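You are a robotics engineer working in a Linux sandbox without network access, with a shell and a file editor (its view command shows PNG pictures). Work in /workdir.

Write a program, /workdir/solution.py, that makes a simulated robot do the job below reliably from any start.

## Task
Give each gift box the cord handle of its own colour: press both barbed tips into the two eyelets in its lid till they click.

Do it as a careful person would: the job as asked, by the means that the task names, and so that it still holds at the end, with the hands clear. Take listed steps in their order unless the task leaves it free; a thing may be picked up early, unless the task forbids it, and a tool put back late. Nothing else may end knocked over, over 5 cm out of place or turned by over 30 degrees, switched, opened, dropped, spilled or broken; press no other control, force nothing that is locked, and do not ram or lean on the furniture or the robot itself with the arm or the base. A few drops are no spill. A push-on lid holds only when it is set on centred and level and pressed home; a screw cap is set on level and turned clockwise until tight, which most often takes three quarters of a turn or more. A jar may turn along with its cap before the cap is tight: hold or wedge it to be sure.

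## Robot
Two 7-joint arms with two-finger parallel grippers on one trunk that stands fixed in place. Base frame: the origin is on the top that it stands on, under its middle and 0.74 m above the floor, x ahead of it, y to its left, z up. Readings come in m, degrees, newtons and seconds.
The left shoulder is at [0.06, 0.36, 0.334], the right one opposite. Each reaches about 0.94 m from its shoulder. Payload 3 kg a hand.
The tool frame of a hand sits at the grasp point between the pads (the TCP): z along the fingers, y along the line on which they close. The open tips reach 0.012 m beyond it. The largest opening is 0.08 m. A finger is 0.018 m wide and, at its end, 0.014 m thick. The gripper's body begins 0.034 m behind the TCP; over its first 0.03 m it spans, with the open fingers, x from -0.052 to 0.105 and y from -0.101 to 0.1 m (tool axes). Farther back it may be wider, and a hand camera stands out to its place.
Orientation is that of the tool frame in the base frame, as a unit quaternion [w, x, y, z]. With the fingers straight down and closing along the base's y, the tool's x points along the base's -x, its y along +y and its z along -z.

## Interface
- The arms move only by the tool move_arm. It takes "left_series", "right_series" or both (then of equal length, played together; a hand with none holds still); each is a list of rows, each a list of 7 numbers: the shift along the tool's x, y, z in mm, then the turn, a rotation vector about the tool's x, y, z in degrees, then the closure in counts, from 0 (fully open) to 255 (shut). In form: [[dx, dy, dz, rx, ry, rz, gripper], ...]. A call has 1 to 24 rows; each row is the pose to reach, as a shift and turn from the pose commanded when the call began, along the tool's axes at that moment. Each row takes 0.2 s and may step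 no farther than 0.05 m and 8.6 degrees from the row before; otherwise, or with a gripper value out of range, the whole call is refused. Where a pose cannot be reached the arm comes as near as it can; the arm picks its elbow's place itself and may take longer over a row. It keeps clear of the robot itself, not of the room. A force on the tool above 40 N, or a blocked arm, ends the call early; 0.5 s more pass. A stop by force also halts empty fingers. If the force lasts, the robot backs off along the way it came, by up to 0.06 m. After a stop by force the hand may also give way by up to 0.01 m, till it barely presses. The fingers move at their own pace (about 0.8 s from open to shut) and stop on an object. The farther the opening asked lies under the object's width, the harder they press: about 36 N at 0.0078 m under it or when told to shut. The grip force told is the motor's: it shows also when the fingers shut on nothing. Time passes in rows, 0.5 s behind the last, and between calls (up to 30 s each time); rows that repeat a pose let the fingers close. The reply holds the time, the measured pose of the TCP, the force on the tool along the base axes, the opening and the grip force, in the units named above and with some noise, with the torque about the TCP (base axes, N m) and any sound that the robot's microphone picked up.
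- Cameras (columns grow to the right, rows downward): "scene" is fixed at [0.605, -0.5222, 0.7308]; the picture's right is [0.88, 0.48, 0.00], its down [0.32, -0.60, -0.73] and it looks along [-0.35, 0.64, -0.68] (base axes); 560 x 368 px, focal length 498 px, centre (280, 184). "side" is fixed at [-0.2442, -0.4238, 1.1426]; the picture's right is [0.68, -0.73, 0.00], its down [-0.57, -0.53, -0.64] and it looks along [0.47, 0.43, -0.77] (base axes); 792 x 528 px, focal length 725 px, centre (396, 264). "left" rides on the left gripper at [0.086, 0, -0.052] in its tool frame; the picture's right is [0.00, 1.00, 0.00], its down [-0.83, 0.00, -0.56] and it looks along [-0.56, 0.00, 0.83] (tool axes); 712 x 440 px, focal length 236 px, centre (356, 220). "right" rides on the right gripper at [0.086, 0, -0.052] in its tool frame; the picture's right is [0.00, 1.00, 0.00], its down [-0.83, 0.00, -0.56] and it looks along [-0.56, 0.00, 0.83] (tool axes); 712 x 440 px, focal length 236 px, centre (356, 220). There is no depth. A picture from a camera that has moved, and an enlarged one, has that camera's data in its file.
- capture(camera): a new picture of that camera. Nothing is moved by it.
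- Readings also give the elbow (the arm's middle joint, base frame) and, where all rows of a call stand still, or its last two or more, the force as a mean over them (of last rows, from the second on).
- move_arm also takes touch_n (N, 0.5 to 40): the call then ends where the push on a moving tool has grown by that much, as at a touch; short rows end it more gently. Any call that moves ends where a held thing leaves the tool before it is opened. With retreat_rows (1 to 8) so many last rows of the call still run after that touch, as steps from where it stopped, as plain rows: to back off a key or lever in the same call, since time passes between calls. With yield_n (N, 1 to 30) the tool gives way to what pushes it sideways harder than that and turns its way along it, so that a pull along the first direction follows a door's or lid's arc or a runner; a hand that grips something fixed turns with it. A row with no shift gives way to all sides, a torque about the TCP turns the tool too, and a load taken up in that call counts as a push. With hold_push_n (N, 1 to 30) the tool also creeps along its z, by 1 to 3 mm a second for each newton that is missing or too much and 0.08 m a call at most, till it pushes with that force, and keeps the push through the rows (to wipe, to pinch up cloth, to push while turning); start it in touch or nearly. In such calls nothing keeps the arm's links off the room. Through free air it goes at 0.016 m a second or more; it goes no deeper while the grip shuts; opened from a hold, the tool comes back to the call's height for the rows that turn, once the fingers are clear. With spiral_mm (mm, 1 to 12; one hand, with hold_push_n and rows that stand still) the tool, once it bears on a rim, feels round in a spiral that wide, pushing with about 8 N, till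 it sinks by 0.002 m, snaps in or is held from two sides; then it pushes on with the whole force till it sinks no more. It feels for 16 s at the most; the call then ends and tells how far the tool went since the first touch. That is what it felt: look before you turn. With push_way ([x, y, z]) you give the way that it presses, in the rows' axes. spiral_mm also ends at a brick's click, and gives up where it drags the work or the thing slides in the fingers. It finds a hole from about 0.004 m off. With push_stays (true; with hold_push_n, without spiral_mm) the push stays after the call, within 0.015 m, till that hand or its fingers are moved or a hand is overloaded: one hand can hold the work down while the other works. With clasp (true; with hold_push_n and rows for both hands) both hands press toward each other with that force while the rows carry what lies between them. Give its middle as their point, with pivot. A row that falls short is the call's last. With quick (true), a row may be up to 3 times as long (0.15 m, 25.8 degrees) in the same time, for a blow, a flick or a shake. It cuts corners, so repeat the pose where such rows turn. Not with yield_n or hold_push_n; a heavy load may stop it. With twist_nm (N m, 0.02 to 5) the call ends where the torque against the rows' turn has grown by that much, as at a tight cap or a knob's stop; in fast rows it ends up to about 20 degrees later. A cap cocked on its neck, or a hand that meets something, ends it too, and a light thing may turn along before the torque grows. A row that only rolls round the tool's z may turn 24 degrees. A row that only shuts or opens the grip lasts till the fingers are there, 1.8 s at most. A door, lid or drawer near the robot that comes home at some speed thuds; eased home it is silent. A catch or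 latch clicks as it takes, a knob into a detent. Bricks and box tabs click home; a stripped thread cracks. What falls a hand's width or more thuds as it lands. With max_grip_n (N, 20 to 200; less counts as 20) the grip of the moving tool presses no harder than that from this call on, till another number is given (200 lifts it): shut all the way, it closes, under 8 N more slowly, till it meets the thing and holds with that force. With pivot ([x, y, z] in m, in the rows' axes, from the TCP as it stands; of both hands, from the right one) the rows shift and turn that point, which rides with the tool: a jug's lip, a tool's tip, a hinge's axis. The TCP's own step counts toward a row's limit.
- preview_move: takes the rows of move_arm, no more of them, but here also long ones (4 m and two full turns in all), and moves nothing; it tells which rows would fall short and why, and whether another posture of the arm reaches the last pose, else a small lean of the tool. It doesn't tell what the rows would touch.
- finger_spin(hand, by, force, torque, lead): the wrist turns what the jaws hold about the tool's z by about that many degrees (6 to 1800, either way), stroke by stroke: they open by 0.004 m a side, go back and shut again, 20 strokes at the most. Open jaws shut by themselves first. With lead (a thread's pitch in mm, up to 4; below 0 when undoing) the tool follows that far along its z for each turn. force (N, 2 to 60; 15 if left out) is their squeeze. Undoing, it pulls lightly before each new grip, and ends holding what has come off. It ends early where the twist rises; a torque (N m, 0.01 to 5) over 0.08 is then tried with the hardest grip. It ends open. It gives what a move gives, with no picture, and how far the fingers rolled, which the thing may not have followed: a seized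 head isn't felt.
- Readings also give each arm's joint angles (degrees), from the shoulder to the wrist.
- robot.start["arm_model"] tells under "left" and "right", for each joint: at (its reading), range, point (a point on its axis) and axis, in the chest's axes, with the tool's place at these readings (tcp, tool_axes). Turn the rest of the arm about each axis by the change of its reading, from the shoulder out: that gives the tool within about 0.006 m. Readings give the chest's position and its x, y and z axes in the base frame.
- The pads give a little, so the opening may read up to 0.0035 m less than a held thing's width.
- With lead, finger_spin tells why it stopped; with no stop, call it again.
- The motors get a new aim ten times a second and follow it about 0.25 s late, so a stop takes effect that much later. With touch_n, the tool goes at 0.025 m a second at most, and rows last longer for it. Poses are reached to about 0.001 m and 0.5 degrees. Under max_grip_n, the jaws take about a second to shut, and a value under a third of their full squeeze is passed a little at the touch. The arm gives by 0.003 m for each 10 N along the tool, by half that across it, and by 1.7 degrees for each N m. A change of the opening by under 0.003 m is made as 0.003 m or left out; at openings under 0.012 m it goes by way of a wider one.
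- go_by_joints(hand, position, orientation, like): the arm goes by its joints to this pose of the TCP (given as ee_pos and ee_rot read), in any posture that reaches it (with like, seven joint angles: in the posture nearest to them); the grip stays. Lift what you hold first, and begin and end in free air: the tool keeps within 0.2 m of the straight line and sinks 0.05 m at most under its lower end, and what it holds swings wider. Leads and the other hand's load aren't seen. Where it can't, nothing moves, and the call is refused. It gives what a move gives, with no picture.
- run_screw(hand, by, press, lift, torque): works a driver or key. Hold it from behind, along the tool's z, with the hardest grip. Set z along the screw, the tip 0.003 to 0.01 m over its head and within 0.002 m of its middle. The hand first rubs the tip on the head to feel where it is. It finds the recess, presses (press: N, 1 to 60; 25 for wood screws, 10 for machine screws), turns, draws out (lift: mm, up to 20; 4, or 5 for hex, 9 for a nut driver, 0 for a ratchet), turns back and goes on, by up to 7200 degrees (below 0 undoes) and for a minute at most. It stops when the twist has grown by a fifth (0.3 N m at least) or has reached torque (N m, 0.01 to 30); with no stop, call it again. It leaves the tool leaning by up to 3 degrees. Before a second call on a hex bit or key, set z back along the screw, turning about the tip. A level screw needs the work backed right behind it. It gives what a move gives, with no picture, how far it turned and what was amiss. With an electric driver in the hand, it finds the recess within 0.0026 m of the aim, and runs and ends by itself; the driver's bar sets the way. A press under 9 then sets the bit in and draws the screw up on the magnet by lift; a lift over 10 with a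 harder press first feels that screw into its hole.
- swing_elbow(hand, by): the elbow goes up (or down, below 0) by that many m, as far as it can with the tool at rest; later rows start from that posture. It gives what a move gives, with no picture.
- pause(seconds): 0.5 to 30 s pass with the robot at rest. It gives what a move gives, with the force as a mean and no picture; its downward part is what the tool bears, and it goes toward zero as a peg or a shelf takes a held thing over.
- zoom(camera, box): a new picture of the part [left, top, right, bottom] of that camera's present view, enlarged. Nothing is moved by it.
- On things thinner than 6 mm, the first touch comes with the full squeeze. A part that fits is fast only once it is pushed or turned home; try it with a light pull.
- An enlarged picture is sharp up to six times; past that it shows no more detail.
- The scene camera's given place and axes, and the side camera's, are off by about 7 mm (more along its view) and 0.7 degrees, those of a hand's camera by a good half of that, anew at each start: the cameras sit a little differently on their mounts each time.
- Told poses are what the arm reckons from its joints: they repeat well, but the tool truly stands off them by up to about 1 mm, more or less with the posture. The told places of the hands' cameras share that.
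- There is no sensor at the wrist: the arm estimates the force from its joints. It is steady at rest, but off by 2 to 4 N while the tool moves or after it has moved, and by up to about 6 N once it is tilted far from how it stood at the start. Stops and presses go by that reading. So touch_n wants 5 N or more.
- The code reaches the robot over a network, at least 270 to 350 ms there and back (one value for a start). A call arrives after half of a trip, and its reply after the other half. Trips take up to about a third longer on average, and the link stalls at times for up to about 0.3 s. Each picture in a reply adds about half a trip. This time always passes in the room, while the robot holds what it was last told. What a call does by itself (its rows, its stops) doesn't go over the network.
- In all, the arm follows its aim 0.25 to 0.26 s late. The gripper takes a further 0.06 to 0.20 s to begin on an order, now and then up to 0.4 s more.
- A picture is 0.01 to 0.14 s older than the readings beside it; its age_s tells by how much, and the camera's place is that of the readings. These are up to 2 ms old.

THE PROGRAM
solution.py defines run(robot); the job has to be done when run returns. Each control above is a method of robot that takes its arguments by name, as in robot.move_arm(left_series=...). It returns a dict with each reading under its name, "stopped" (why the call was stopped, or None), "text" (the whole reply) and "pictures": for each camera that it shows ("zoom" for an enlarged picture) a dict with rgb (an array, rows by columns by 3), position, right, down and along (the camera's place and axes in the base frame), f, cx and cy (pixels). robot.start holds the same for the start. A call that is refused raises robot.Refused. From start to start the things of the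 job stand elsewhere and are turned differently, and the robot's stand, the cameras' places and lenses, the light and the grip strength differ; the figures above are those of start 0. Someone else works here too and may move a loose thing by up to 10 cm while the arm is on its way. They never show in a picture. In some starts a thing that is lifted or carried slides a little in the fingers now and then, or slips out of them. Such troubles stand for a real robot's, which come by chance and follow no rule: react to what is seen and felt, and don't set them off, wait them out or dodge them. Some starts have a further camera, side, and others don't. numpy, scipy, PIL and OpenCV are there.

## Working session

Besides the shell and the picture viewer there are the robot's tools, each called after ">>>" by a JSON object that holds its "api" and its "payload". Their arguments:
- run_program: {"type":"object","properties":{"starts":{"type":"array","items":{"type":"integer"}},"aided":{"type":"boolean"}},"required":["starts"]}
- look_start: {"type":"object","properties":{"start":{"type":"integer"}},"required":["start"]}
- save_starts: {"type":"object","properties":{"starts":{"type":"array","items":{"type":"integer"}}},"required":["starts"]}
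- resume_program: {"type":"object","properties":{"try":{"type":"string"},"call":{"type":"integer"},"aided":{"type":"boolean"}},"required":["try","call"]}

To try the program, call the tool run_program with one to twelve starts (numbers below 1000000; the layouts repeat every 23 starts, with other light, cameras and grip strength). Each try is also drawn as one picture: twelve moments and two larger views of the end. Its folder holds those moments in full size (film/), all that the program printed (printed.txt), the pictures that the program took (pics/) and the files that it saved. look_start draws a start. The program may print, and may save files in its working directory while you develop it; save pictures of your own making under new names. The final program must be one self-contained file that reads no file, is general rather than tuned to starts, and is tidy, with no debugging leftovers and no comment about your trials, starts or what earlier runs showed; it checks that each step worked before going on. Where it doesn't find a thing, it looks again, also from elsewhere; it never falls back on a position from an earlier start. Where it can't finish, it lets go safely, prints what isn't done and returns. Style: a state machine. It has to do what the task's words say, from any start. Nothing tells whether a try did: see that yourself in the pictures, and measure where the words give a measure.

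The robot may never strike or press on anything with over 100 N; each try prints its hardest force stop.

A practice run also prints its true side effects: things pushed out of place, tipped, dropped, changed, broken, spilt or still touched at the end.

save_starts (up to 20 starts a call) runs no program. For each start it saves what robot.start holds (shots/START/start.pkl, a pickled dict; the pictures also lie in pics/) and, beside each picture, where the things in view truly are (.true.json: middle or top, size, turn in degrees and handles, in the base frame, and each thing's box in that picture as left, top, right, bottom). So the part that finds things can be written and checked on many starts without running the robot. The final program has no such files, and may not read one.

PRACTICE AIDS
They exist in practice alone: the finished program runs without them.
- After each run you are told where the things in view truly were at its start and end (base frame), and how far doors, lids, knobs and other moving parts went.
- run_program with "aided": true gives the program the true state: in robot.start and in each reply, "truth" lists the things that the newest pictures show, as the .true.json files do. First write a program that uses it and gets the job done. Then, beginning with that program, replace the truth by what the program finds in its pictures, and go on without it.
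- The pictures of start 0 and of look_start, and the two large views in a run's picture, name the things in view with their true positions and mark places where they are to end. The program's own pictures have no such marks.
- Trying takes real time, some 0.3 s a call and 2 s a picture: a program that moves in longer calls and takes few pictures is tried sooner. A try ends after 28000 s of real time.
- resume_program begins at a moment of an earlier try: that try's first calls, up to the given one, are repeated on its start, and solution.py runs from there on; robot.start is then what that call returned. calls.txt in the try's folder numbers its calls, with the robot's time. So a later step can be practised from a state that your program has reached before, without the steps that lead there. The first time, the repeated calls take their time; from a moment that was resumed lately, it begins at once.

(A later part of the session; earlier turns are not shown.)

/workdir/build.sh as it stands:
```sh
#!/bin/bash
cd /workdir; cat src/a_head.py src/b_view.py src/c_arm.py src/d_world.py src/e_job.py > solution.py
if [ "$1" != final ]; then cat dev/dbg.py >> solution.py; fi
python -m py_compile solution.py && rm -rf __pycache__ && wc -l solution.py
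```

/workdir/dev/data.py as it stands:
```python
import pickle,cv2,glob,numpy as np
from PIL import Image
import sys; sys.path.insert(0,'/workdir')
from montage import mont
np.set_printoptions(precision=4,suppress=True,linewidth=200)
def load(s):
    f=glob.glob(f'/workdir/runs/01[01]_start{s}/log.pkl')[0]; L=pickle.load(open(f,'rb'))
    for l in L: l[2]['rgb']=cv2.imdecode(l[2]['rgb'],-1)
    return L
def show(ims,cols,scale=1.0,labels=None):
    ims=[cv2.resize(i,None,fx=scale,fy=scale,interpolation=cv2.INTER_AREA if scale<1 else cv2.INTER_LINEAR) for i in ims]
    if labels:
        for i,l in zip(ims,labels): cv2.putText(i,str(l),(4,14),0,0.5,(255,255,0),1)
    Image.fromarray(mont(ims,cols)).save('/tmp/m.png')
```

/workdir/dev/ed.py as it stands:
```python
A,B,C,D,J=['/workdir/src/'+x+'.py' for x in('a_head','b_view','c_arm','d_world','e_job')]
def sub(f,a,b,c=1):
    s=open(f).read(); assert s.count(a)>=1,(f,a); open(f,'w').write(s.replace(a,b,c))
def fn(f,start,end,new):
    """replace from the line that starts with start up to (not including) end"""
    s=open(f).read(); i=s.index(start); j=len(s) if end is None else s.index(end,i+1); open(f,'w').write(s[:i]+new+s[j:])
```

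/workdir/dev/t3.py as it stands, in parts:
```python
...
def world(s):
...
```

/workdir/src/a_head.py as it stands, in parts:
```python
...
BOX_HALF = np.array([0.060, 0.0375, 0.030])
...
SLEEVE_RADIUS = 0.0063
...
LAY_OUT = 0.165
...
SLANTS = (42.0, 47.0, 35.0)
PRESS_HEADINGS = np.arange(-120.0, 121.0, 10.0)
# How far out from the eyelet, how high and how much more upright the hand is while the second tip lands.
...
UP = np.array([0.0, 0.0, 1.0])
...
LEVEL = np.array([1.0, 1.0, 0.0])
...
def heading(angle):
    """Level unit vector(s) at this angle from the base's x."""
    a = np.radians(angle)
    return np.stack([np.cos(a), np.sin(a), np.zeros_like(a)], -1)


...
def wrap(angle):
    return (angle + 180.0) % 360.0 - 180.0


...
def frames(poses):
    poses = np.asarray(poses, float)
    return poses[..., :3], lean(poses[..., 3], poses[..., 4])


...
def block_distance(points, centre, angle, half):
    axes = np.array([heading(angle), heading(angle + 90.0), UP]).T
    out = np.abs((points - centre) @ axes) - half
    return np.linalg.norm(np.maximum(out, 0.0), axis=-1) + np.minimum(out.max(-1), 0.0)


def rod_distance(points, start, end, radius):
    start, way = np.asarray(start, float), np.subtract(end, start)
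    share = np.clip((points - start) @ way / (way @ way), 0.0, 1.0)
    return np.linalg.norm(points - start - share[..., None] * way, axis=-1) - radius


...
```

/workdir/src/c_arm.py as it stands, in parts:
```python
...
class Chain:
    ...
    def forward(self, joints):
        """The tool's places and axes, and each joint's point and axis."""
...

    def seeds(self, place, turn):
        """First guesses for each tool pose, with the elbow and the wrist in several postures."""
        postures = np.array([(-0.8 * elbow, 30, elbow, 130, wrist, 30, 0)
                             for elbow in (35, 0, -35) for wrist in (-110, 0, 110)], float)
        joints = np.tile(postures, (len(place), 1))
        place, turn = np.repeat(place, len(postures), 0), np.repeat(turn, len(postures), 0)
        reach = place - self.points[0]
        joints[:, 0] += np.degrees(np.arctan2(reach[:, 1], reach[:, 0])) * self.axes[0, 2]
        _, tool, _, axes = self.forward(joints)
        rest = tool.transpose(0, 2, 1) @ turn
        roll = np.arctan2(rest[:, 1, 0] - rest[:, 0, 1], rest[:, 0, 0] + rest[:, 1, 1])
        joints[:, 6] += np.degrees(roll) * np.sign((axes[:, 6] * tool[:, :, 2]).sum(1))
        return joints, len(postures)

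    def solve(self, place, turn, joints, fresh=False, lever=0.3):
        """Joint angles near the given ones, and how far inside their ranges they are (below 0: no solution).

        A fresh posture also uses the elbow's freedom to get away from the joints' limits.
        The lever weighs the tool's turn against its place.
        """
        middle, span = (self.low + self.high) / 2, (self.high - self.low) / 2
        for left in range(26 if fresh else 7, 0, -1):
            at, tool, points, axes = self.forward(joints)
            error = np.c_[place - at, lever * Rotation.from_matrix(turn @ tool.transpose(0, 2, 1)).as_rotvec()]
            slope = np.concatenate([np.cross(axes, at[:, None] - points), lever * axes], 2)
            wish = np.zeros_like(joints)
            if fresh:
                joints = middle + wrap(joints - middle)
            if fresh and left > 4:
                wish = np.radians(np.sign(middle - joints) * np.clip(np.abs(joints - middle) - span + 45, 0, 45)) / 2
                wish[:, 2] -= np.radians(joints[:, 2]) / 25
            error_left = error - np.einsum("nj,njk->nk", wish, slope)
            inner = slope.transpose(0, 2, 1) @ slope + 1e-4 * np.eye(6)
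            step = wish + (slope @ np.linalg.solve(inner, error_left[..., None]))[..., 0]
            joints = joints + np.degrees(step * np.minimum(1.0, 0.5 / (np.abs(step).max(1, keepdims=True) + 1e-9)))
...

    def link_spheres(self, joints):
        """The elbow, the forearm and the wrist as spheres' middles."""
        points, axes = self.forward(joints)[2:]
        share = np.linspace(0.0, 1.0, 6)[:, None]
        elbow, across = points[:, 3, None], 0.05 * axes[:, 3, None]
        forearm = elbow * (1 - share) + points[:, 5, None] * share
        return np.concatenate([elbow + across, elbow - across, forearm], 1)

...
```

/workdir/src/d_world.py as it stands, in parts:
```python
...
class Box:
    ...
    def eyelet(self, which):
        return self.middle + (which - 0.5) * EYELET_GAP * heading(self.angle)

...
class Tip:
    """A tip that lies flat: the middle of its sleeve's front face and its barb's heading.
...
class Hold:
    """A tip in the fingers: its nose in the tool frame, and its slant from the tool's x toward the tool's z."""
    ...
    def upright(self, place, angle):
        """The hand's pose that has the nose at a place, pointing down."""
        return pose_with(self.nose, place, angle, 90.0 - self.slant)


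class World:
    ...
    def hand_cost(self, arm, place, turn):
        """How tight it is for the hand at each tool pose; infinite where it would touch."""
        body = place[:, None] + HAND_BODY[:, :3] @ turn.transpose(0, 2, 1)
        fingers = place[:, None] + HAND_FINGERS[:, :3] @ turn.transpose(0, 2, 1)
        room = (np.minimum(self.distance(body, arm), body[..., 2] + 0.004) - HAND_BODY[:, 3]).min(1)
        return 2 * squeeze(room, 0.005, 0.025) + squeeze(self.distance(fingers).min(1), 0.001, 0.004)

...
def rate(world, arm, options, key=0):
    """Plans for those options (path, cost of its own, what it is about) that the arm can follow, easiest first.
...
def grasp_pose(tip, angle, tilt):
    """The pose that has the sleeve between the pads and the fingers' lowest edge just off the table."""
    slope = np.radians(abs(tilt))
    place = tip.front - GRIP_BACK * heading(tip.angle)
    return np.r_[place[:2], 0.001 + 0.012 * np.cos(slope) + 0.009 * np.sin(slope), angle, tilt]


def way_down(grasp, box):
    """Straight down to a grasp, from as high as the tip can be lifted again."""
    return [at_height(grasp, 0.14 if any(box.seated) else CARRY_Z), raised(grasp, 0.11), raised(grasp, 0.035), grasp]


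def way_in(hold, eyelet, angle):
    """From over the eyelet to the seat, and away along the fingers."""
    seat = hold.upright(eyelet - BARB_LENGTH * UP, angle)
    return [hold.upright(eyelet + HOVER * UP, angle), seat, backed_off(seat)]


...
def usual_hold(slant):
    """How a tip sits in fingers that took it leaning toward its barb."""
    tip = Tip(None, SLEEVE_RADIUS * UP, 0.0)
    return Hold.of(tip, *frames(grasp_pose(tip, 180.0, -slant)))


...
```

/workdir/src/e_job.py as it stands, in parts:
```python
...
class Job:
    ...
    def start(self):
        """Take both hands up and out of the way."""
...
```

```bash
cd /workdir && cat > dev/t9.py <<'E'
from t3 import *
def why(W,arm,path,key):
    pl,tu=frames(np.array(path)); hc=W.hand_cost(arm,pl,tu)
    if np.isinf(hc).any(): return 'H%d'%np.argmax(np.isinf(hc))
    r=rate(W,arm,[(path,0,None)],key)
    if r: return '%.1f'%r[0].cost
    ac=W.arm_cost; W.arm_cost=lambda a,j:np.zeros(len(j)); r=rate(W,arm,[(path,0,None)],key); del W.arm_cost
    return 'A' if r else 'J'
if __name__=='__main__':
  for s,k in [(4,1),(9,1),(11,1),(5,1),(6,2),(8,0)]:
    W,arms=world(s); b=W.boxes[k]; print('START',s,b.hue,b.middle,b.angle)
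    for which in (0,1):
        b.seated[which]=True; e=b.eyelet(which)
        for a in arms:
            print(' w%d %s take '%(which,a.side[0]),' '.join('%d:%s'%(o,why(W,a,way_down(grasp_pose(Tip(b,(e+LAY_OUT*heading(o))*LEVEL+SLEEVE_RADIUS*UP,o),o+180,-42),b),3)) for o in range(105,256,15)))
            h=usual_hold(42); e2=b.eyelet(1-which)
            print('      press',' '.join('%d:%s'%(o,why(W,a,[h.upright(e2+0.08*UP,o)]+way_in(h,e2,o),2)) for o in range(-120,121,15)))
        b.seated[which]=False
E
cd dev && python t9.py
```

```text
START 4 -27.5 [ 0.43 -0.08  0.06] 88.29551166044969
 w0 r take  105:H2 120:H2 135:H2 150:H3 165:1.5 180:1.4 195:H3 210:H3 225:H2 240:H2 255:H2
      press -120:H1 -105:H2 -90:H2 -75:H2 -60:H2 -45:H2 -30:A -15:A 0:1.2 15:J 30:J 45:2.6 60:H2 75:H2 90:H2 105:H2 120:H1
 w0 l take  105:H2 120:H2 135:H2 150:H3 165:1.5 180:1.4 195:H3 210:H3 225:H2 240:H2 255:H2
      press -120:H1 -105:H2 -90:H2 -75:H2 -60:H2 -45:H2 -30:0.5 -15:0.1 0:A 15:A 30:A 45:A 60:H2 75:H2 90:H2 105:H2 120:H1
 w1 r take  105:H2 120:H2 135:H2 150:H2 165:H3 180:1.4 195:H3 210:H2 225:H2 240:H2 255:H2
      press -120:H1 -105:H2 -90:H2 -75:H2 -60:H2 -45:A -30:A -15:A 0:0.2 15:J 30:J 45:2.0 60:H2 75:H2 90:H2 105:H2 120:H1
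 w1 l take  105:H2 120:H2 135:H2 150:H2 165:H3 180:1.4 195:H3 210:H2 225:H2 240:H2 255:H2
      press -120:H1 -105:H2 -90:H2 -75:H2 -60:H2 -45:2.1 -30:1.5 -15:A 0:A 15:A 30:A 45:A 60:H2 75:H2 90:H2 105:H2 120:H1
START 9 -27.5 [ 0.45 -0.    0.06] 87.27871143386182
 w0 r take  105:H2 120:H2 135:H2 150:H3 165:1.4 180:1.4 195:1.5 210:H2 225:H2 240:H2 255:H2
      press -120:H2 -105:H2 -90:H2 -75:H2 -60:H2 -45:A -30:A -15:A 0:A 15:0.3 30:H2 45:2.5 60:H2 75:H2 90:H2 105:H2 120:H2
 w0 l take  105:H2 120:H2 135:H2 150:H3 165:1.4 180:1.4 195:1.5 210:H2 225:H2 240:H2 255:H2
      press -120:H2 -105:H2 -90:H2 -75:H2 -60:H2 -45:1.8 -30:A -15:0.9 0:A 15:A 30:H2 45:A 60:H2 75:H2 90:H2 105:H2 120:H2
 w1 r take  105:H2 120:H2 135:H2 150:H3 165:H3 180:H3 195:H3 210:H3 225:H2 240:H2 255:H2
      press -120:H2 -105:H2 -90:H2 -75:H2 -60:H2 -45:A -30:A -15:A 0:A 15:J 30:A 45:0.8 60:H2 75:H2 90:H2 105:H2 120:H2
 w1 l take  105:H2 120:H2 135:H2 150:H3 165:H3 180:H3 195:H3 210:H3 225:H2 240:H2 255:H2
      press -120:H2 -105:H2 -90:H2 -75:H2 -60:H2 -45:2.8 -30:1.7 -15:0.1 0:A 15:A 30:A 45:A 60:H2 75:H2 90:H2 105:H2 120:H2
START 11 -18.5 [0.46 0.03 0.06] 86.23405879925564
 w0 r take  105:H2 120:H2 135:H2 150:H3 165:1.4 180:1.4 195:H3 210:H2 225:H2 240:H2 255:H2
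      press -120:H1 -105:H2 -90:H2 -75:H2 -60:H2 -45:A -30:A -15:A 0:A 15:0.4 30:H2 45:A 60:H2 75:H2 90:H2 105:H2 120:H1
 w0 l take  105:H2 120:H2 135:H2 150:H3 165:1.4 180:1.4 195:H3 210:H2 225:H2 240:H2 255:H2
      press -120:H1 -105:H2 -90:H2 -75:H2 -60:H2 -45:0.8 -30:A -15:J 0:0.2 15:A 30:H2 45:A 60:H2 75:H2 90:H2 105:H2 120:H1
 w1 r take  105:H2 120:H2 135:H2 150:H2 165:H3 180:1.4 195:H3 210:H2 225:H2 240:H2 255:H2
      press -120:H2 -105:H2 -90:H2 -75:H2 -60:H2 -45:H2 -30:A -15:A 0:A 15:0.4 30:1.1 45:H2 60:H2 75:H2 90:H2 105:H2 120:H2
 w1 l take  105:H2 120:H2 135:H2 150:H2 165:H3 180:1.4 195:H3 210:H2 225:H2 240:H2 255:H2
      press -120:H2 -105:H2 -90:H2 -75:H2 -60:H2 -45:H2 -30:1.8 -15:0.2 0:A 15:A 30:A 45:H2 60:H2 75:H2 90:H2 105:H2 120:H2
START 5 -24.5 [ 0.35 -0.05  0.06] 74.03776970546983
 w0 r take  105:H2 120:H2 135:H2 150:H3 165:1.4 180:1.5 195:H3 210:H3 225:H2 240:H2 255:H2
      press -120:H1 -105:H1 -90:H2 -75:H2 -60:H2 -45:H2 -30:A -15:1.4 0:1.1 15:2.2 30:J 45:H2 60:H2 75:H2 90:H2 105:H1 120:H1
 w0 l take  105:H2 120:H2 135:H2 150:H3 165:1.4 180:1.5 195:H3 210:H3 225:H2 240:H2 255:H2
      press -120:H1 -105:H1 -90:H2 -75:H2 -60:H2 -45:H2 -30:J -15:0.3 0:1.0 15:A 30:A 45:H2 60:H2 75:H2 90:H2 105:H1 120:H1
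 w1 r take  105:H2 120:H2 135:H2 150:H2 165:H3 180:H3 195:H3 210:H2 225:H2 240:H2 255:H2
      press -120:H2 -105:H2 -90:H2 -75:H2 -60:2.6 -45:A -30:J -15:J 0:0.9 15:J 30:0.8 45:J 60:H2 75:H2 90:H2 105:H2 120:H2
 w1 l take  105:H2 120:H2 135:H2 150:H2 165:H3 180:H3 195:H3 210:H2 225:H2 240:H2 255:H2
      press -120:H2 -105:H2 -90:H2 -75:H2 -60:2.9 -45:2.2 -30:0.4 -15:1.1 0:A 15:A 30:A 45:H3 60:H2 75:H2 90:H2 105:H2 120:H2
START 6 129.5 [ 0.41 -0.28  0.06] 86.85183228559279
 w0 r take  105:H2 120:H2 135:H2 150:H3 165:1.8 180:1.7 195:1.9 210:2.1 225:1.8 240:1.2 255:1.1
      press -120:H2 -105:H2 -90:H2 -75:A -60:A -45:A -30:A -15:0.8 0:J 15:J 30:H2 45:J 60:H2 75:H2 90:H2 105:H2 120:H2
 w0 l take  105:H2 120:H2 135:H2 150:H3 165:1.4 180:1.4 195:1.5 210:1.8 225:1.4 240:0.9 255:1.1
      press -120:H2 -105:H2 -90:H2 -75:0.4 -60:0.2 -45:0.2 -30:0.7 -15:A 0:H3 15:H3 30:H2 45:A 60:H2 75:H2 90:H2 105:H2 120:H2
 w1 r take  105:H2 120:H2 135:H2 150:1.8 165:1.6 180:1.5 195:H3 210:H3 225:H2 240:H2 255:H2
      press -120:H2 -105:H2 -90:H2 -75:H2 -60:H2 -45:H2 -30:2.4 -15:1.1 0:J 15:J 30:J 45:J 60:H3 75:H3 90:H3 105:H3 120:H3
 w1 l take  105:H2 120:H2 135:H2 150:1.7 165:1.4 180:1.4 195:H3 210:H3 225:H2 240:H2 255:H2
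      press -120:H2 -105:H2 -90:H2 -75:H2 -60:H2 -45:H2 -30:1.7 -15:H3 0:H0 15:H0 30:H3 45:J 60:H3 75:H3 90:H3 105:H3 120:H3
START 8 -79.5 [0.35 0.25 0.06] 84.3450258126078
 w0 r take  105:H2 120:H2 135:H2 150:H0 165:1.7 180:1.4 195:H3 210:H3 225:H2 240:H2 255:H2
      press -120:H1 -105:H1 -90:H2 -75:H2 -60:H3 -45:H0 -30:H0 -15:H0 0:H0 15:H0 30:H2 45:1.8 60:H2 75:H2 90:H2 105:H1 120:H1
 w0 l take  105:H2 120:H2 135:H2 150:H3 165:2.0 180:2.0 195:H3 210:H3 225:H2 240:H2 255:H2
      press -120:H1 -105:H1 -90:H2 -75:H2 -60:J -45:J -30:J -15:J 0:J 15:J 30:H2 45:J 60:H2 75:H2 90:H2 105:H1 120:H1
 w1 r take  105:H3 120:1.2 135:1.7 150:H0 165:H0 180:H0 195:H3 210:H2 225:H2 240:H2 255:H2
      press -120:H1 -105:H2 -90:H2 -75:H2 -60:H3 -45:H0 -30:H0 -15:H0 0:H3 15:A 30:1.0 45:0.4 60:H2 75:H2 90:H2 105:H2 120:H1
 w1 l take  105:H3 120:2.1 135:2.6 150:2.6 165:2.4 180:2.3 195:H3 210:H2 225:H2 240:H2 255:H2
      press -120:H1 -105:H2 -90:H2 -75:H2 -60:J -45:H2 -30:J -15:J 0:J 15:0.8 30:J 45:J 60:H2 75:H2 90:H2 105:H2 120:H1
```

```bash
cd /workdir/dev && cat > t10.py <<'E'
from t3 import *
def parts(W,points,arm):
    x,y,z=np.moveaxis(points,-1,0); behind=x-W.chart_foot
    g=dict(chart=np.maximum(0.486*z-0.874*behind,z-0.235),back=0.19-behind,wall=0.56-np.abs(y),table=z,
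      mast=np.min([rod_distance(points,(0,0,0),(0,0,0.04),0.06),block_distance(points,(-0.015,0,0.1),0.0,(0.1,0.035,0.02)),rod_distance(points,(0,0,0.1),(-0.17,0,0.8),0.03)],0),
      other=np.min([rod_distance(points,*e,0.125) for e in zip(arm.neighbour,arm.neighbour[1:])],0),
      box=np.min([block_distance(points,b.middle*[1,1,.5],b.angle,BOX_HALF) for b in W.boxes],0))
    k=min(g,key=lambda k:g[k].min()); return '%s[%d] %.3f'%(k,g[k].argmin(),g[k].min()-0.065)
W,arms=world(4); b=W.boxes[1]; h=usual_hold(42); e2=b.eyelet(1)
for a in arms:
  for o in (-45,-30,-15,0,15,30,45):
    pl,tu=frames(np.array([h.upright(e2-0.012*UP,o)])); q,n=a.chain.seeds(pl,tu)
    q,m=a.chain.solve(np.repeat(pl,n,0),np.repeat(tu,n,0),q,fresh=True); seen=set()
    for qq,mm in sorted(zip(q,m),key=lambda x:-x[1])[:9]:
        key=tuple(np.round(qq/25))
        if mm>-10 and key not in seen: seen.add(key); print(a.side,o,qq.round(),round(mm),parts(W,a.chain.link_spheres(qq[None])[0],a))
E
python t10.py; python - <<'E'
import pickle,numpy as np
np.set_printoptions(precision=3,suppress=True)
m=pickle.load(open('/workdir/shots/0/start.pkl','rb'))['arm_model']['right']
for k,v in m.items(): print(k,np.array(v))
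E
```

```text
right -45 [128.  67. -66. 133.  26.  37.  91.] 28 mast[2] -0.021
right -45 [  16.   33.   40.  128.  -76.   73. -205.] 4 box[7] 0.159
right -45 [  29.   28.   27.  128.  -70.   66. -207.] 2 box[7] 0.159
right -45 [  41.   26.   14.  129.  -66.   61. -208.] 1 box[7] 0.159
right -45 [  46.   26.    9.  129.  -64.   60. -209.] 0 box[7] 0.159
right -30 [129.  64. -63. 141.  26.  19.  82.] 33 mast[2] -0.013
right -30 [  26.   25.   28.  135.  -83.   59. -209.] 0 box[7] 0.165
right -30 [  40.   23.   13.  135.  -80.   54. -210.] -1 box[7] 0.165
right -30 [  48.   22.    6.  135.  -78.   51. -210.] -1 box[7] 0.165
right -30 [ 86.  51. -23. 108. 134. -43. -40.] -10 mast[0] 0.065
right -15 [126.  59. -59. 147.  26.   0.  71.] 27 mast[0] -0.015
right -15 [ 119.   72.  -73.  120. -133.  -24. -135.] 9 mast[0] -0.044
right -15 [103.  52. -37. 121. 127. -25. -37.] 8 mast[0] 0.008
right -15 [  71.   21.  -21.  139.  -91.   36. -208.] 1 box[7] 0.165
right -15 [  55.   20.   -5.  140.  -93.   41. -209.] 0 box[7] 0.165
right 0 [ 113.   46.  -65.  134. -124.    3. -171.] 36 mast[0] 0.025
right 0 [127.  66. -56. 133. 126.   2. -31.] 33 mast[2] -0.023
right 0 [119.  55. -58. 153.  10. -20.  71.] 13 mast[0] -0.019
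right 0 [119.  54. -57. 153.  13. -20.  68.] 13 mast[0] -0.018
right 0 [  77.   21.  -29.  141. -113.   28. -200.] 9 box[7] 0.165
right 0 [  55.   18.   -8.  142. -114.   35. -204.] 5 box[7] 0.164
right 15 [  81.   22.  -35.  140. -141.   23. -185.] 23 box[7] 0.166
right 15 [  87.   24.  -40.  140. -142.   22. -181.] 22 mast[0] 0.153
right 15 [  91.   25.  -44.  139. -144.   20. -178.] 20 mast[0] 0.140
right 15 [  62.   18.  -18.  142. -138.   28. -193.] 16 box[7] 0.164
right 15 [106.  50. -50. 155.   9. -39.  54.] -6 mast[0] 0.019
right 15 [101.  46. -45. 154.  15. -39.  45.] -6 mast[0] 0.039
right 30 [  44.   17.   -3.  142. -162.   28. -188.] 2 box[7] 0.162
right 30 [  52.   17.   -9.  142. -163.   27. -185.] 1 box[7] 0.163
right 30 [  58.   18.  -15.  142. -164.   26. -182.] 0 box[7] 0.164
right 30 [  64.   18.  -21.  142. -165.   26. -179.] -1 box[7] 0.164
right 45 [ 108.   34.  -58.  145.  159.   35. -134.] 5 mast[0] 0.074
right 45 [  84.   22.  -39.  143.  165.   30. -155.] -1 box[7] 0.162
right 45 [  80.   21.  -36.  143.  165.   30. -158.] -1 box[7] 0.162
right 45 [  68.   19.  -25.  143.  168.   29. -164.] -4 box[7] 0.162
right 45 [  58.   18.  -16.  142.  169.   28. -169.] -5 box[7] 0.162
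left -45 [ 123.   57.  -63.  135.  154.   34. -104.] 10 mast[1] -0.020
left -45 [ 117.   48.  -59.  134.  157.   30. -116.] 7 mast[1] 0.003
left -45 [  41.   23.    6.  131. -174.   22. -187.] -10 box[7] 0.158
left -30 [129.  68. -63. 131. 151.  22. -78.] 13 mast[2] -0.020
left -30 [  69.   25.  -20.  130. -152.   21. -186.] 12 box[7] 0.161
left -30 [ 93.  44. -39. 145.   7. -42.  36.] -9 mast[1] 0.067
left -30 [ 89.  42. -33. 145.  11. -42.  30.] -9 mast[1] 0.085
left -15 [ 103.   40.  -52.  126. -133.    8. -176.] 31 mast[1] 0.062
left -15 [128.  70. -59. 126. 134.   8. -49.] 29 mast[3] -0.030
left -15 [  78.   26.  -28.  131. -124.   22. -198.] 11 mast[1] 0.155
left -15 [114.  54. -55. 145.   5. -26.  63.] 7 mast[1] -0.014
left -15 [113.  54. -53. 145.   8. -26.  61.] 7 mast[1] -0.011
left 0 [122.  58. -58. 141.  14.  -7.  71.] 26 mast[1] -0.023
left 0 [122.  58. -58. 141.  12.  -7.  72.] 26 mast[1] -0.023
left 0 [ 118.   69.  -71.  115. -126.  -18. -151.] 15 mast[1] -0.039
left 0 [108.  55. -40. 116. 122. -19. -40.] 14 mast[1] -0.015
left 0 [  98.   34.  -46.  131.  -92.   18. -209.] 0 mast[1] 0.090
left 0 [  87.   29.  -35.  131.  -95.   24. -210.] -1 mast[1] 0.126
left 0 [  54.   24.   -0.  132. -102.   38. -213.] -4 box[7] 0.158
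left 15 [127.  62. -61. 135.  18.  11.  79.] 37 mast[1] -0.018
left 15 [127.  63. -61. 135.  19.  12.  79.] 36 mast[1] -0.018
left 15 [ 91.  54. -25. 101. 132. -39. -48.] -6 mast[1] 0.037
left 15 [  39.   28.   19.  128.  -88.   53. -215.] -6 box[7] 0.164
left 15 [  51.   26.    7.  128.  -85.   48. -215.] -6 box[7] 0.164
left 30 [127.  66. -64. 127.  21.  30.  88.] 31 mast[2] -0.021
left 30 [  28.   35.   34.  121.  -80.   68. -212.] -3 box[7] 0.164
left 30 [  39.   31.   22.  122.  -76.   63. -213.] -4 box[7] 0.164
left 30 [  43.   31.   17.  122.  -74.   60. -214.] -5 box[7] 0.164
left 30 [  50.   30.   10.  122.  -71.   57. -215.] -6 box[7] 0.164
left 45 [124.  70. -65. 118.  23.  47.  96.] 23 mast[1] -0.032
left 45 [  21.   44.   44.  113.  -76.   83. -207.] 2 box[7] 0.161
left 45 [  30.   39.   33.  113.  -70.   77. -209.] 0 box[7] 0.161
left 45 [  34.   37.   29.  114.  -68.   75. -209.] 0 box[7] 0.161
left 45 [  39.   36.   23.  114.  -65.   72. -210.] -1 box[7] 0.161
at [19.04 18.4   3.06 89.86 -1.01 71.76 22.3 ]
range [[-164.  164.]
 [ -99.   99.]
 [-164.  164.]
 [   6.  174.]
 [-164.  164.]
 [ -33.  179.]
 [-209.  119.]]
point [[ 0.06  -0.36   0.   ]
 [ 0.06  -0.36   0.   ]
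 [ 0.154 -0.328  0.3  ]
 [ 0.227 -0.298  0.274]
 [ 0.589 -0.151  0.232]
 [ 0.589 -0.151  0.232]
 [ 0.67  -0.118  0.125]]
axis [[ 0.     0.     1.   ]
 [-0.326  0.945  0.   ]
 [ 0.298  0.103  0.949]
 [-0.374  0.927  0.017]
 [ 0.879  0.36  -0.313]
 [-0.379  0.925  0.   ]
 [ 0.     0.    -1.   ]]
slides [False False False False False False False]
tcp [ 0.67  -0.118  0.025]
tool_axes [[-1.     0.001 -0.   ]
 [ 0.001  1.     0.   ]
 [ 0.     0.    -1.   ]]
```

```bash
cd /workdir && python - <<'E'
import sys; sys.path.insert(0,'/workdir/dev')
from ed import *
fn(C,'    def seeds(','    def link_spheres','''    def seeds(self, place, turn):
        """First guesses for each tool pose, with the elbow and the wrist in several postures."""
        postures = np.array([(swing, 30, -0.7 * swing, 130, wrist, 30, 0)
                             for swing in (-40, -20, 0, 25, 45, 62, 80) for wrist in (-120, 0, 120)], float)
        joints = np.tile(postures, (len(place), 1))
        place, turn = np.repeat(place, len(postures), 0), np.repeat(turn, len(postures), 0)
        reach = place - 0.2 * turn[:, :, 2] - self.points[0]
        joints[:, 0] += np.degrees(np.arctan2(reach[:, 1], reach[:, 0])) * self.axes[0, 2]
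        _, tool, _, axes = self.forward(joints)
        rest = tool.transpose(0, 2, 1) @ turn
        roll = np.arctan2(rest[:, 1, 0] - rest[:, 0, 1], rest[:, 0, 0] + rest[:, 1, 1])
        joints[:, 6] += np.degrees(roll) * np.sign((axes[:, 6] * tool[:, :, 2]).sum(1))
        return joints, len(postures)

    def solve(self, place, turn, joints, fresh=False, lever=0.3):
        """Joint angles near the given ones, and how far inside their ranges they are (below 0: no solution).

        A fresh guess keeps its first joint's angle. The lever weighs the tool's turn against its place.
        """
        middle, span = (self.low + self.high) / 2, (self.high - self.low) / 2
        for _ in range(12 if fresh else 7):
            at, tool, points, axes = self.forward(joints)
            error = np.c_[place - at, lever * Rotation.from_matrix(turn @ tool.transpose(0, 2, 1)).as_rotvec()]
            slope = np.concatenate([np.cross(axes, at[:, None] - points), lever * axes], 2)
            slope[:, 0] *= not fresh
            inner = slope.transpose(0, 2, 1) @ slope + 1e-4 * np.eye(6)
            step = (slope @ np.linalg.solve(inner, error[..., None]))[..., 0]
            joints = joints + np.degrees(step * np.minimum(1.0, 0.6 / (np.abs(step).max(1, keepdims=True) + 1e-9)))
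        if fresh:
            joints = middle + wrap(joints - middle)
        margin = (span - np.abs(joints - middle)).min(1)
        return joints, np.where(np.linalg.norm(error, axis=1) < 0.002, margin, -99.0)

''')
E
cd dev && time python t9.py
```

```text
START 4 -27.5 [ 0.43 -0.08  0.06] 88.29551166044969
 w0 r take  105:H2 120:H2 135:H2 150:H3 165:1.5 180:1.4 195:H3 210:H3 225:H2 240:H2 255:H2
      press -120:H1 -105:H2 -90:H2 -75:H2 -60:H2 -45:H2 -30:A -15:A 0:A 15:0.6 30:2.7 45:3.1 60:H2 75:H2 90:H2 105:H2 120:H1
 w0 l take  105:H2 120:H2 135:H2 150:H3 165:1.5 180:1.4 195:H3 210:H3 225:H2 240:H2 255:H2
      press -120:H1 -105:H2 -90:H2 -75:H2 -60:H2 -45:H2 -30:0.5 -15:0.1 0:A 15:A 30:A 45:A 60:H2 75:H2 90:H2 105:H2 120:H1
 w1 r take  105:H2 120:H2 135:H2 150:H2 165:H3 180:1.4 195:H3 210:H2 225:H2 240:H2 255:H2
      press -120:H1 -105:H2 -90:H2 -75:H2 -60:H2 -45:A -30:A -15:A 0:0.2 15:0.8 30:J 45:1.7 60:H2 75:H2 90:H2 105:H2 120:H1
 w1 l take  105:H2 120:H2 135:H2 150:H2 165:H3 180:1.4 195:H3 210:H2 225:H2 240:H2 255:H2
      press -120:H1 -105:H2 -90:H2 -75:H2 -60:H2 -45:A -30:1.8 -15:A 0:A 15:A 30:A 45:A 60:H2 75:H2 90:H2 105:H2 120:H1
START 9 -27.5 [ 0.45 -0.    0.06] 87.27871143386182
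 w0 r take  105:H2 120:H2 135:H2 150:H3 165:1.4 180:1.4 195:1.5 210:H2 225:H2 240:H2 255:H2
      press -120:H2 -105:H2 -90:H2 -75:H2 -60:H2 -45:A -30:A -15:A 0:A 15:0.3 30:H2 45:2.4 60:H2 75:H2 90:H2 105:H2 120:H2
 w0 l take  105:H2 120:H2 135:H2 150:H3 165:1.4 180:1.4 195:1.5 210:H2 225:H2 240:H2 255:H2
      press -120:H2 -105:H2 -90:H2 -75:H2 -60:H2 -45:1.9 -30:0.8 -15:0.3 0:A 15:A 30:H2 45:A 60:H2 75:H2 90:H2 105:H2 120:H2
 w1 r take  105:H2 120:H2 135:H2 150:H3 165:H3 180:H3 195:H3 210:H3 225:H2 240:H2 255:H2
      press -120:H2 -105:H2 -90:H2 -75:H2 -60:H2 -45:A -30:A -15:A 0:A 15:0.3 30:1.0 45:1.0 60:H2 75:H2 90:H2 105:H2 120:H2
 w1 l take  105:H2 120:H2 135:H2 150:H3 165:H3 180:H3 195:H3 210:H3 225:H2 240:H2 255:H2
      press -120:H2 -105:H2 -90:H2 -75:H2 -60:H2 -45:2.8 -30:2.0 -15:0.1 0:A 15:A 30:A 45:A 60:H2 75:H2 90:H2 105:H2 120:H2
START 11 -18.5 [0.46 0.03 0.06] 86.23405879925564
 w0 r take  105:H2 120:H2 135:H2 150:H3 165:1.4 180:1.4 195:H3 210:H2 225:H2 240:H2 255:H2
      press -120:H1 -105:H2 -90:H2 -75:H2 -60:H2 -45:2.0 -30:1.6 -15:A 0:A 15:0.6 30:H2 45:2.7 60:H2 75:H2 90:H2 105:H2 120:H1
 w0 l take  105:H2 120:H2 135:H2 150:H3 165:1.4 180:1.4 195:H3 210:H2 225:H2 240:H2 255:H2
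      press -120:H1 -105:H2 -90:H2 -75:H2 -60:H2 -45:0.7 -30:A -15:0.6 0:A 15:A 30:H2 45:A 60:H2 75:H2 90:H2 105:H2 120:H1
 w1 r take  105:H2 120:H2 135:H2 150:H2 165:H3 180:1.4 195:H3 210:H2 225:H2 240:H2 255:H2
      press -120:H2 -105:H2 -90:H2 -75:H2 -60:H2 -45:H2 -30:A -15:A 0:A 15:0.2 30:1.0 45:H2 60:H2 75:H2 90:H2 105:H2 120:H2
 w1 l take  105:H2 120:H2 135:H2 150:H2 165:H3 180:1.4 195:H3 210:H2 225:H2 240:H2 255:H2
      press -120:H2 -105:H2 -90:H2 -75:H2 -60:H2 -45:H2 -30:1.8 -15:0.1 0:0.9 15:A 30:A 45:H2 60:H2 75:H2 90:H2 105:H2 120:H2
START 5 -24.5 [ 0.35 -0.05  0.06] 74.03776970546983
 w0 r take  105:H2 120:H2 135:H2 150:H3 165:1.4 180:1.5 195:H3 210:H3 225:H2 240:H2 255:H2
      press -120:H1 -105:H1 -90:H2 -75:H2 -60:H2 -45:H2 -30:A -15:J 0:J 15:2.4 30:2.6 45:H2 60:H2 75:H2 90:H2 105:H1 120:H1
 w0 l take  105:H2 120:H2 135:H2 150:H3 165:1.4 180:1.5 195:H3 210:H3 225:H2 240:H2 255:H2
      press -120:H1 -105:H1 -90:H2 -75:H2 -60:H2 -45:H2 -30:A -15:A 0:J 15:J 30:3.0 45:H2 60:H2 75:H2 90:H2 105:H1 120:H1
 w1 r take  105:H2 120:H2 135:H2 150:H2 165:H3 180:H3 195:H3 210:H2 225:H2 240:H2 255:H2
      press -120:H2 -105:H2 -90:H2 -75:H2 -60:A -45:A -30:J -15:J 0:A 15:J 30:0.7 45:J 60:H2 75:H2 90:H2 105:H2 120:H2
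 w1 l take  105:H2 120:H2 135:H2 150:H2 165:H3 180:H3 195:H3 210:H2 225:H2 240:H2 255:H2
      press -120:H2 -105:H2 -90:H2 -75:H2 -60:2.7 -45:2.3 -30:0.2 -15:A 0:A 15:A 30:A 45:H3 60:H2 75:H2 90:H2 105:H2 120:H2
START 6 129.5 [ 0.41 -0.28  0.06] 86.85183228559279
 w0 r take  105:H2 120:H2 135:H2 150:H3 165:1.8 180:1.7 195:1.9 210:2.1 225:1.8 240:1.2 255:1.1
      press -120:H2 -105:H2 -90:H2 -75:A -60:A -45:A -30:J -15:0.8 0:J 15:J 30:H2 45:A 60:H2 75:H2 90:H2 105:H2 120:H2
 w0 l take  105:H2 120:H2 135:H2 150:H3 165:1.4 180:1.4 195:1.5 210:1.8 225:1.4 240:0.9 255:1.4
      press -120:H2 -105:H2 -90:H2 -75:0.4 -60:0.3 -45:0.7 -30:1.4 -15:A 0:H3 15:H3 30:H2 45:J 60:H2 75:H2 90:H2 105:H2 120:H2
 w1 r take  105:H2 120:H2 135:H2 150:1.8 165:1.6 180:1.5 195:H3 210:H3 225:H2 240:H2 255:H2
      press -120:H2 -105:H2 -90:H2 -75:H2 -60:H2 -45:H2 -30:J -15:J 0:J 15:J 30:A 45:J 60:H3 75:H3 90:H3 105:H3 120:H3
 w1 l take  105:H2 120:H2 135:H2 150:1.7 165:1.4 180:1.4 195:H3 210:H3 225:H2 240:H2 255:H2
      press -120:H2 -105:H2 -90:H2 -75:H2 -60:H2 -45:H2 -30:1.6 -15:H3 0:H0 15:H0 30:H3 45:J 60:H3 75:H3 90:H3 105:H3 120:H3
START 8 -79.5 [0.35 0.25 0.06] 84.3450258126078
 w0 r take  105:H2 120:H2 135:H2 150:H0 165:1.7 180:1.4 195:H3 210:H3 225:H2 240:H2 255:H2
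      press -120:H1 -105:H1 -90:H2 -75:H2 -60:H3 -45:H0 -30:H0 -15:H0 0:H0 15:H0 30:H2 45:1.8 60:H2 75:H2 90:H2 105:H1 120:H1
 w0 l take  105:H2 120:H2 135:H2 150:H3 165:2.0 180:1.9 195:H3 210:H3 225:H2 240:H2 255:H2
      press -120:H1 -105:H1 -90:H2 -75:H2 -60:J -45:J -30:J -15:J 0:J 15:J 30:H2 45:J 60:H2 75:H2 90:H2 105:H1 120:H1
 w1 r take  105:H3 120:1.2 135:1.7 150:H0 165:H0 180:H0 195:H3 210:H2 225:H2 240:H2 255:H2
      press -120:H1 -105:H2 -90:H2 -75:H2 -60:H3 -45:H0 -30:H0 -15:H0 0:H3 15:A 30:1.4 45:0.6 60:H2 75:H2 90:H2 105:H2 120:H1
 w1 l take  105:H3 120:2.1 135:2.6 150:2.6 165:2.3 180:2.2 195:H3 210:H2 225:H2 240:H2 255:H2
      press -120:H1 -105:H2 -90:H2 -75:H2 -60:J -45:H2 -30:J -15:J 0:J 15:J 30:J 45:J 60:H2 75:H2 90:H2 105:H2 120:H1
real	0m7.893s
user	0m8.020s
sys	0m0.112s
```

```bash
cd /workdir && python - <<'E'
import sys; sys.path.insert(0,'/workdir/dev')
from ed import *
fn(C,'    def solve(','    def link_spheres','''    def solve(self, place, turn, joints, fresh=False, lever=0.3):
        """Joint angles near the given ones, and how far inside their ranges they are (below 0: no solution).

        A fresh guess first keeps its shoulder's swing, then gives it up to get off the joints' limits.
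        The lever weighs the tool's turn against its place.
        """
        middle, span = (self.low + self.high) / 2, (self.high - self.low) / 2
        for left in range(18 if fresh else 7, 0, -1):
            at, tool, points, axes = self.forward(joints)
            error = np.c_[place - at, lever * Rotation.from_matrix(turn @ tool.transpose(0, 2, 1)).as_rotvec()]
            slope = np.concatenate([np.cross(axes, at[:, None] - points), lever * axes], 2)
            wish = np.zeros_like(joints)
            if left > 9:
                slope[:, 0] = 0.0
            elif fresh and left > 2:
                joints = middle + wrap(joints - middle)
                wish = np.radians(np.sign(middle - joints) * np.clip(np.abs(joints - middle) - span + 16, 0, 16))
            error_left = error - np.einsum("nj,njk->nk", wish, slope)
            inner = slope.transpose(0, 2, 1) @ slope + 1e-4 * np.eye(6)
            step = wish + (slope @ np.linalg.solve(inner, error_left[..., None]))[..., 0]
            joints = joints + np.degrees(step * np.minimum(1.0, 0.6 / (np.abs(step).max(1, keepdims=True) + 1e-9)))
        margin = (span - np.abs(joints - middle)).min(1)
        return joints, np.where(np.linalg.norm(error, axis=1) < 0.002, margin, -99.0)

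''')
E
cd dev && cat > t11.py <<'E'
from t3 import *
for s in range(12):
    W,arms=world(s)
    for b in W.boxes:
        o=''
        for sl,tt in((42,0),(50,0),(50,5),(50,12),(70,0),(90,0)):
            c=[]
            for which in (0,1):
                b.seated[1-which]=True; e=b.eyelet(which); h=usual_hold(min(sl,50)); h=Hold(h.nose if sl<=50 else 0.033*heading(sl)[[0,2,1]],sl+tt)
                opts=[([h.upright(e+0.08*UP,a)]+way_in(h,e,a),0,a) for a in range(-180,180,10)]
                c.append('/'.join('%2d'%len({p.about for p in rate(W,a,opts,2) if p.cost<2}) for a in arms)); b.seated[1-which]=False
            o+=' | '+' '.join(c)
        print('%2d %4d'%(s,b.hue),b.middle[:2],o)
E
time python t11.py
```

```text
 0  -81 [0.45 0.24]  |  5/ 5  5/11 |  9/12 15/17 | 13/13 18/21 | 16/17 19/26 | 22/21 21/29 | 36/36 36/36
 0  -23 [0.44 0.04]  |  6/ 3  5/ 7 | 14/15 18/14 | 19/21 21/21 | 27/27 29/29 | 29/29 33/33 | 36/36 36/35
 0  132 [ 0.45 -0.13]  | 12/ 5  2/ 3 | 20/18 11/ 8 | 26/25 13/13 | 29/29 16/16 | 36/36 19/18 | 36/36 30/31
 1  -79 [0.42 0.1 ]  |  2/ 0  6/14 |  9/12 22/21 | 19/19 27/25 | 27/27 36/35 | 29/29 36/36 | 36/35 36/35
 1  -22 [ 0.41 -0.06]  | 11/ 4  6/ 5 | 16/20 19/17 | 23/23 24/22 | 31/31 36/35 | 36/36 36/36 | 36/36 36/36
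 1  130 [ 0.45 -0.28]  |  7/ 6  5/ 7 | 16/13 10/11 | 20/14 14/12 | 26/18 15/14 | 28/19 16/16 | 35/36 23/23
 2  -82 [0.47 0.21]  |  5/ 7  8/ 8 |  9/13 11/12 | 12/13 13/15 | 16/17 14/15 | 19/19 14/15 | 35/36 21/20
 2  -25 [0.43 0.05]  |  5/ 6  1/ 7 | 18/17 19/14 | 24/25 22/22 | 36/36 29/29 | 36/36 31/31 | 36/36 36/35
 2  134 [ 0.44 -0.13]  | 14/ 4  3/ 4 | 21/20 14/12 | 28/25 19/18 | 31/31 27/27 | 36/36 29/29 | 36/36 35/36
 3  -81 [0.44 0.23]  |  5/ 5  1/ 6 | 11/18 12/13 | 15/22 13/14 | 27/27 15/15 | 31/31 15/17 | 36/36 27/27
 3  -24 [0.42 0.04]  | 10/ 9  1/ 2 | 23/23 15/ 9 | 30/30 19/19 | 36/36 27/27 | 36/36 29/29 | 36/36 36/35
 3  132 [ 0.43 -0.2 ]  | 11/ 2  6/ 5 | 21/20 17/12 | 26/20 25/22 | 28/23 27/27 | 31/31 31/31 | 36/36 36/36
 4  -85 [0.42 0.09]  |  5/ 4  3/10 | 15/15 18/13 | 19/19 19/17 | 27/27 27/26 | 29/29 29/29 | 36/34 36/36
 4  -27 [ 0.43 -0.08]  |  5/ 2  2/ 4 |  9/13 10/ 8 | 14/14 14/13 | 18/19 17/17 | 25/27 22/23 | 36/36 35/36
 4  135 [ 0.43 -0.23]  |  7/ 2  5/ 4 | 12/11 15/10 | 13/13 16/13 | 14/13 24/27 | 15/15 29/29 | 22/23 36/36
 5  -82 [0.32 0.12]  |  9/ 4  4/ 6 | 17/13 19/ 8 | 22/15 24/17 | 31/24 30/19 | 36/30 36/26 | 36/31 36/32
 5  -24 [ 0.35 -0.05]  |  2/ 5  3/ 4 |  8/12  9/ 6 | 14/17 11/10 | 23/27 14/15 | 25/29 16/16 | 36/36 23/23
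 5  133 [ 0.34 -0.21]  |  0/ 0  1/ 2 |  2/ 5  1/12 |  3/ 9 11/17 |  9/22 16/26 | 18/28 21/29 |  0/36 32/36
 6  -77 [0.45 0.1 ]  |  3/ 2  6/11 |  8/12 22/21 | 12/12 27/27 | 16/16 29/29 | 18/18 31/31 | 29/28 36/36
 6  -19 [ 0.44 -0.09]  |  3/ 2  4/ 6 |  9/13 18/19 | 13/14 23/22 | 23/24 29/29 | 26/27 36/36 | 36/36 35/36
 6  129 [ 0.41 -0.28]  |  5/ 4  5/ 6 | 17/14 16/10 | 29/16 24/16 | 31/22 34/29 | 35/24 33/36 | 35/36 35/36
 7  -83 [0.42 0.17]  |  6/ 3  4/10 | 20/18 13/18 | 22/23 21/23 | 31/31 27/29 | 36/36 31/31 | 36/36 36/36
 7  -23 [0.46 0.01]  |  5/ 3  3/ 2 | 10/12 10/ 9 | 12/13 12/11 | 16/16 14/15 | 16/16 14/15 | 26/26 21/20
 7  132 [ 0.43 -0.17]  | 14/ 4  2/ 4 | 20/17 14/11 | 27/20 16/14 | 30/31 22/24 | 36/36 25/27 | 36/36 36/36
 8  -79 [0.35 0.25]  |  2/ 1  0/ 0 |  5/ 2  5/ 1 |  9/ 4  6/ 2 | 16/ 6  7/ 6 | 19/12 13/ 7 | 35/20 20/ 0
 8  -22 [0.34 0.09]  |  5/ 4  1/ 1 |  8/ 8  8/ 5 | 13/10 11/ 7 | 16/16 17/12 | 23/22 23/16 | 35/35 36/32
 8  130 [ 0.33 -0.05]  |  6/ 7  4/ 7 | 11/16 12/17 | 13/20 19/21 | 20/26 28/29 | 24/29 31/31 | 34/36 36/36
 9  -85 [0.45 0.17]  |  5/ 8  5/ 7 | 16/19 14/14 | 21/22 15/15 | 29/29 16/16 | 33/33 18/17 | 36/36 30/30
 9  -27 [ 0.45 -0.  ]  |  5/ 3  3/ 4 | 11/14 13/11 | 15/16 14/13 | 27/27 21/21 | 29/29 27/27 | 36/36 36/36
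 9  135 [ 0.42 -0.23]  | 12/ 1  7/ 8 | 22/19 23/15 | 24/19 29/25 | 28/21 35/36 | 34/27 36/36 | 34/36 34/36
10  -76 [0.45 0.18]  |  7/ 7  3/ 5 | 17/21 15/14 | 26/26 15/16 | 31/31 16/17 | 36/36 19/19 | 36/36 35/36
10  -20 [ 0.43 -0.04]  |  7/ 7  1/ 6 | 19/22 14/13 | 25/24 19/20 | 36/36 27/27 | 36/36 31/31 | 34/36 36/36
10  130 [ 0.47 -0.19]  |  8/ 9  5/ 3 | 12/11 10/ 8 | 14/13 10/ 9 | 16/16 15/14 | 16/16 15/14 | 28/28 20/21
11  -73 [0.45 0.22]  |  6/ 7  6/ 7 | 13/19 12/14 | 16/20 13/15 | 29/29 15/16 | 36/36 17/18 | 36/35 30/31
11  -18 [0.46 0.03]  |  4/ 4  2/ 6 | 10/14 11/11 | 14/15 13/12 | 25/25 18/18 | 27/27 24/23 | 36/36 36/36
11  126 [ 0.45 -0.12]  |  9/ 5  5/ 6 | 16/14 20/18 | 19/17 21/22 | 27/27 29/29 | 29/29 31/31 | 36/36 35/36
real	1m31.788s
user	1m31.740s
sys	0m0.292s
```

```bash
cd /workdir && python - <<'E'
import sys; sys.path.insert(0,'/workdir/dev')
from ed import *
sub(D,'90.0 - self.slant)','90.0 - self.slant - TIP_LEAN)')
sub(A,'HOVER = ','TIP_LEAN = 10.0\nHOVER = ')
sub(A,'np.arange(-120.0, 121.0, 10.0)','np.arange(-150.0, 151.0, 10.0)')
E
./build.sh
```

```text
1535 solution.py
```

>>> {"api": "run_program", "payload": {"starts": [0,7], "aided": true}}

```text
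start 0: the program ran to its end; ended at 842 s after 578 calls; force stops 16, the hardest at 42 N; side effects: gb pink cord right is still touched; picture: runs/014_start0/film.png
truly, at the start (base frame, m): purple cord handle middle [0.228, 0.011, 0.003]; purple cord tip middle [0.293, 0.051, 0.007], turned -81.0 degrees; purple cord tip middle [0.302, -0.008, 0.007], turned -81.0 degrees; pink cord handle middle [0.237, -0.12, 0.003]; pink cord tip middle [0.296, -0.073, 0.007], turned -75.0 degrees; pink cord tip middle [0.312, -0.131, 0.007], turned -75.0 degrees; green cord handle middle [0.24, 0.312, 0.003]; green cord tip middle [0.316, 0.306, 0.007], turned -118.0 degrees; green cord tip middle [0.288, 0.253, 0.007], turned -118.0 degrees; purple cord spool middle [0.635, 0.53, 0.045], turned -90.0 degrees; purple gift box middle [0.449, 0.236, 0.03], turned -78.0 degrees; handle chart middle [0.613, 0.127, 0.113], turned -92.0 degrees; green gift box middle [0.445, -0.124, 0.03], turned -117.0 degrees; pink gift box middle [0.435, 0.044, 0.03], turned -84.0 degrees; green webbing roll middle [0.625, -0.38, 0.013], turned -90.0 degrees
truly, at the end (base frame, m): purple cord handle middle [0.427, 0.309, 0.036]; purple cord tip middle [0.363, 0.381, 0.007], turned 12.0 degrees; purple cord tip middle [0.439, 0.273, 0.067], turned 68.0 degrees; pink cord handle middle [0.366, 0.095, 0.047]; pink cord tip middle [0.262, 0.067, 0.007], turned -94.0 degrees; pink cord tip middle [0.414, 0.092, 0.116], turned -79.0 degrees; green cord handle middle [0.24, 0.312, 0.003]; green cord tip middle [0.316, 0.306, 0.007], turned -118.0 degrees; green cord tip middle [0.288, 0.253, 0.007], turned -118.0 degrees; pink gift box middle [0.422, 0.048, 0.03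], turned -63.0 degrees; purple gift box middle [0.448, 0.238, 0.03], turned -77.0 degrees; handle chart middle [0.613, 0.127, 0.113], turned -92.0 degrees; green gift box middle [0.445, -0.124, 0.03], turned -117.0 degrees
842 s ScagClmPLo ScagClClmPo ScagClmPLo ScagClmPLo ScagClmP [1, 0, 0]

start 7: the program ran to its end; ended at 895 s after 607 calls; force stops 5, the hardest at 44 N; side effects: gb green cord left is still touched; picture: runs/014_start7/film.png
truly, at the start (base frame, m): purple cord handle middle [0.292, 0.016, 0.003]; purple cord tip middle [0.339, 0.076, 0.007], turned -62.0 degrees; purple cord tip middle [0.368, 0.023, 0.007], turned -62.0 degrees; pink cord handle middle [0.258, -0.194, 0.003]; pink cord tip middle [0.307, -0.135, 0.007], turned -63.0 degrees; pink cord tip middle [0.334, -0.189, 0.007], turned -63.0 degrees; green cord handle middle [0.136, 0.13, 0.003]; green cord tip middle [0.211, 0.143, 0.007], turned -104.0 degrees; green cord tip middle [0.197, 0.084, 0.007], turned -104.0 degrees; purple cord spool middle [0.635, 0.48, 0.045], turned -90.0 degrees; green gift box middle [0.429, -0.172, 0.03], turned -111.0 degrees; handle chart middle [0.624, 0.035, 0.113], turned -91.0 degrees; purple gift box middle [0.422, 0.166, 0.03], turned -99.0 degrees; green webbing roll middle [0.625, -0.43, 0.013], turned -90.0 degrees; pink gift box middle [0.456, 0.008, 0.03], turned -94.0 degrees
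truly, at the end (base frame, m): purple cord handle middle [0.292, 0.016, 0.003]; purple cord tip middle [0.339, 0.076, 0.007], turned -62.0 degrees; purple cord tip middle [0.368, 0.023, 0.007], turned -62.0 degrees; pink cord handle middle [0.258, -0.194, 0.003]; pink cord tip middle [0.307, -0.135, 0.007], turned -63.0 degrees; pink cord tip middle [0.334, -0.189, 0.007], turned -63.0 degrees; green cord handle middle [0.392, -0.169, 0.08]; green cord tip middle [0.416, -0.136, 0.118], turned 18.0 degrees; green cord tip middle [0.415, -0.195, 0.066], turned -154.0 degrees; green gift box middle [0.412, -0.159, 0.03], turned -86.0 degrees; pink gift box middle [0.456, 0.008, 0.03], turned -94.0 degrees; handle chart middle [0.624, 0.035, 0.113], turned -91.0 degrees; purple gift box middle [0.422, 0.166, 0.03], turned -99.0 degrees; green webbing roll middle [0.625, -0.43, 0.013], turned -90.0 degrees
895 s ScagCLo ScagClmPo ScagClmPLo ScagClmPLo ScagClmPLo ScagClmP [0, 0, 1]
```

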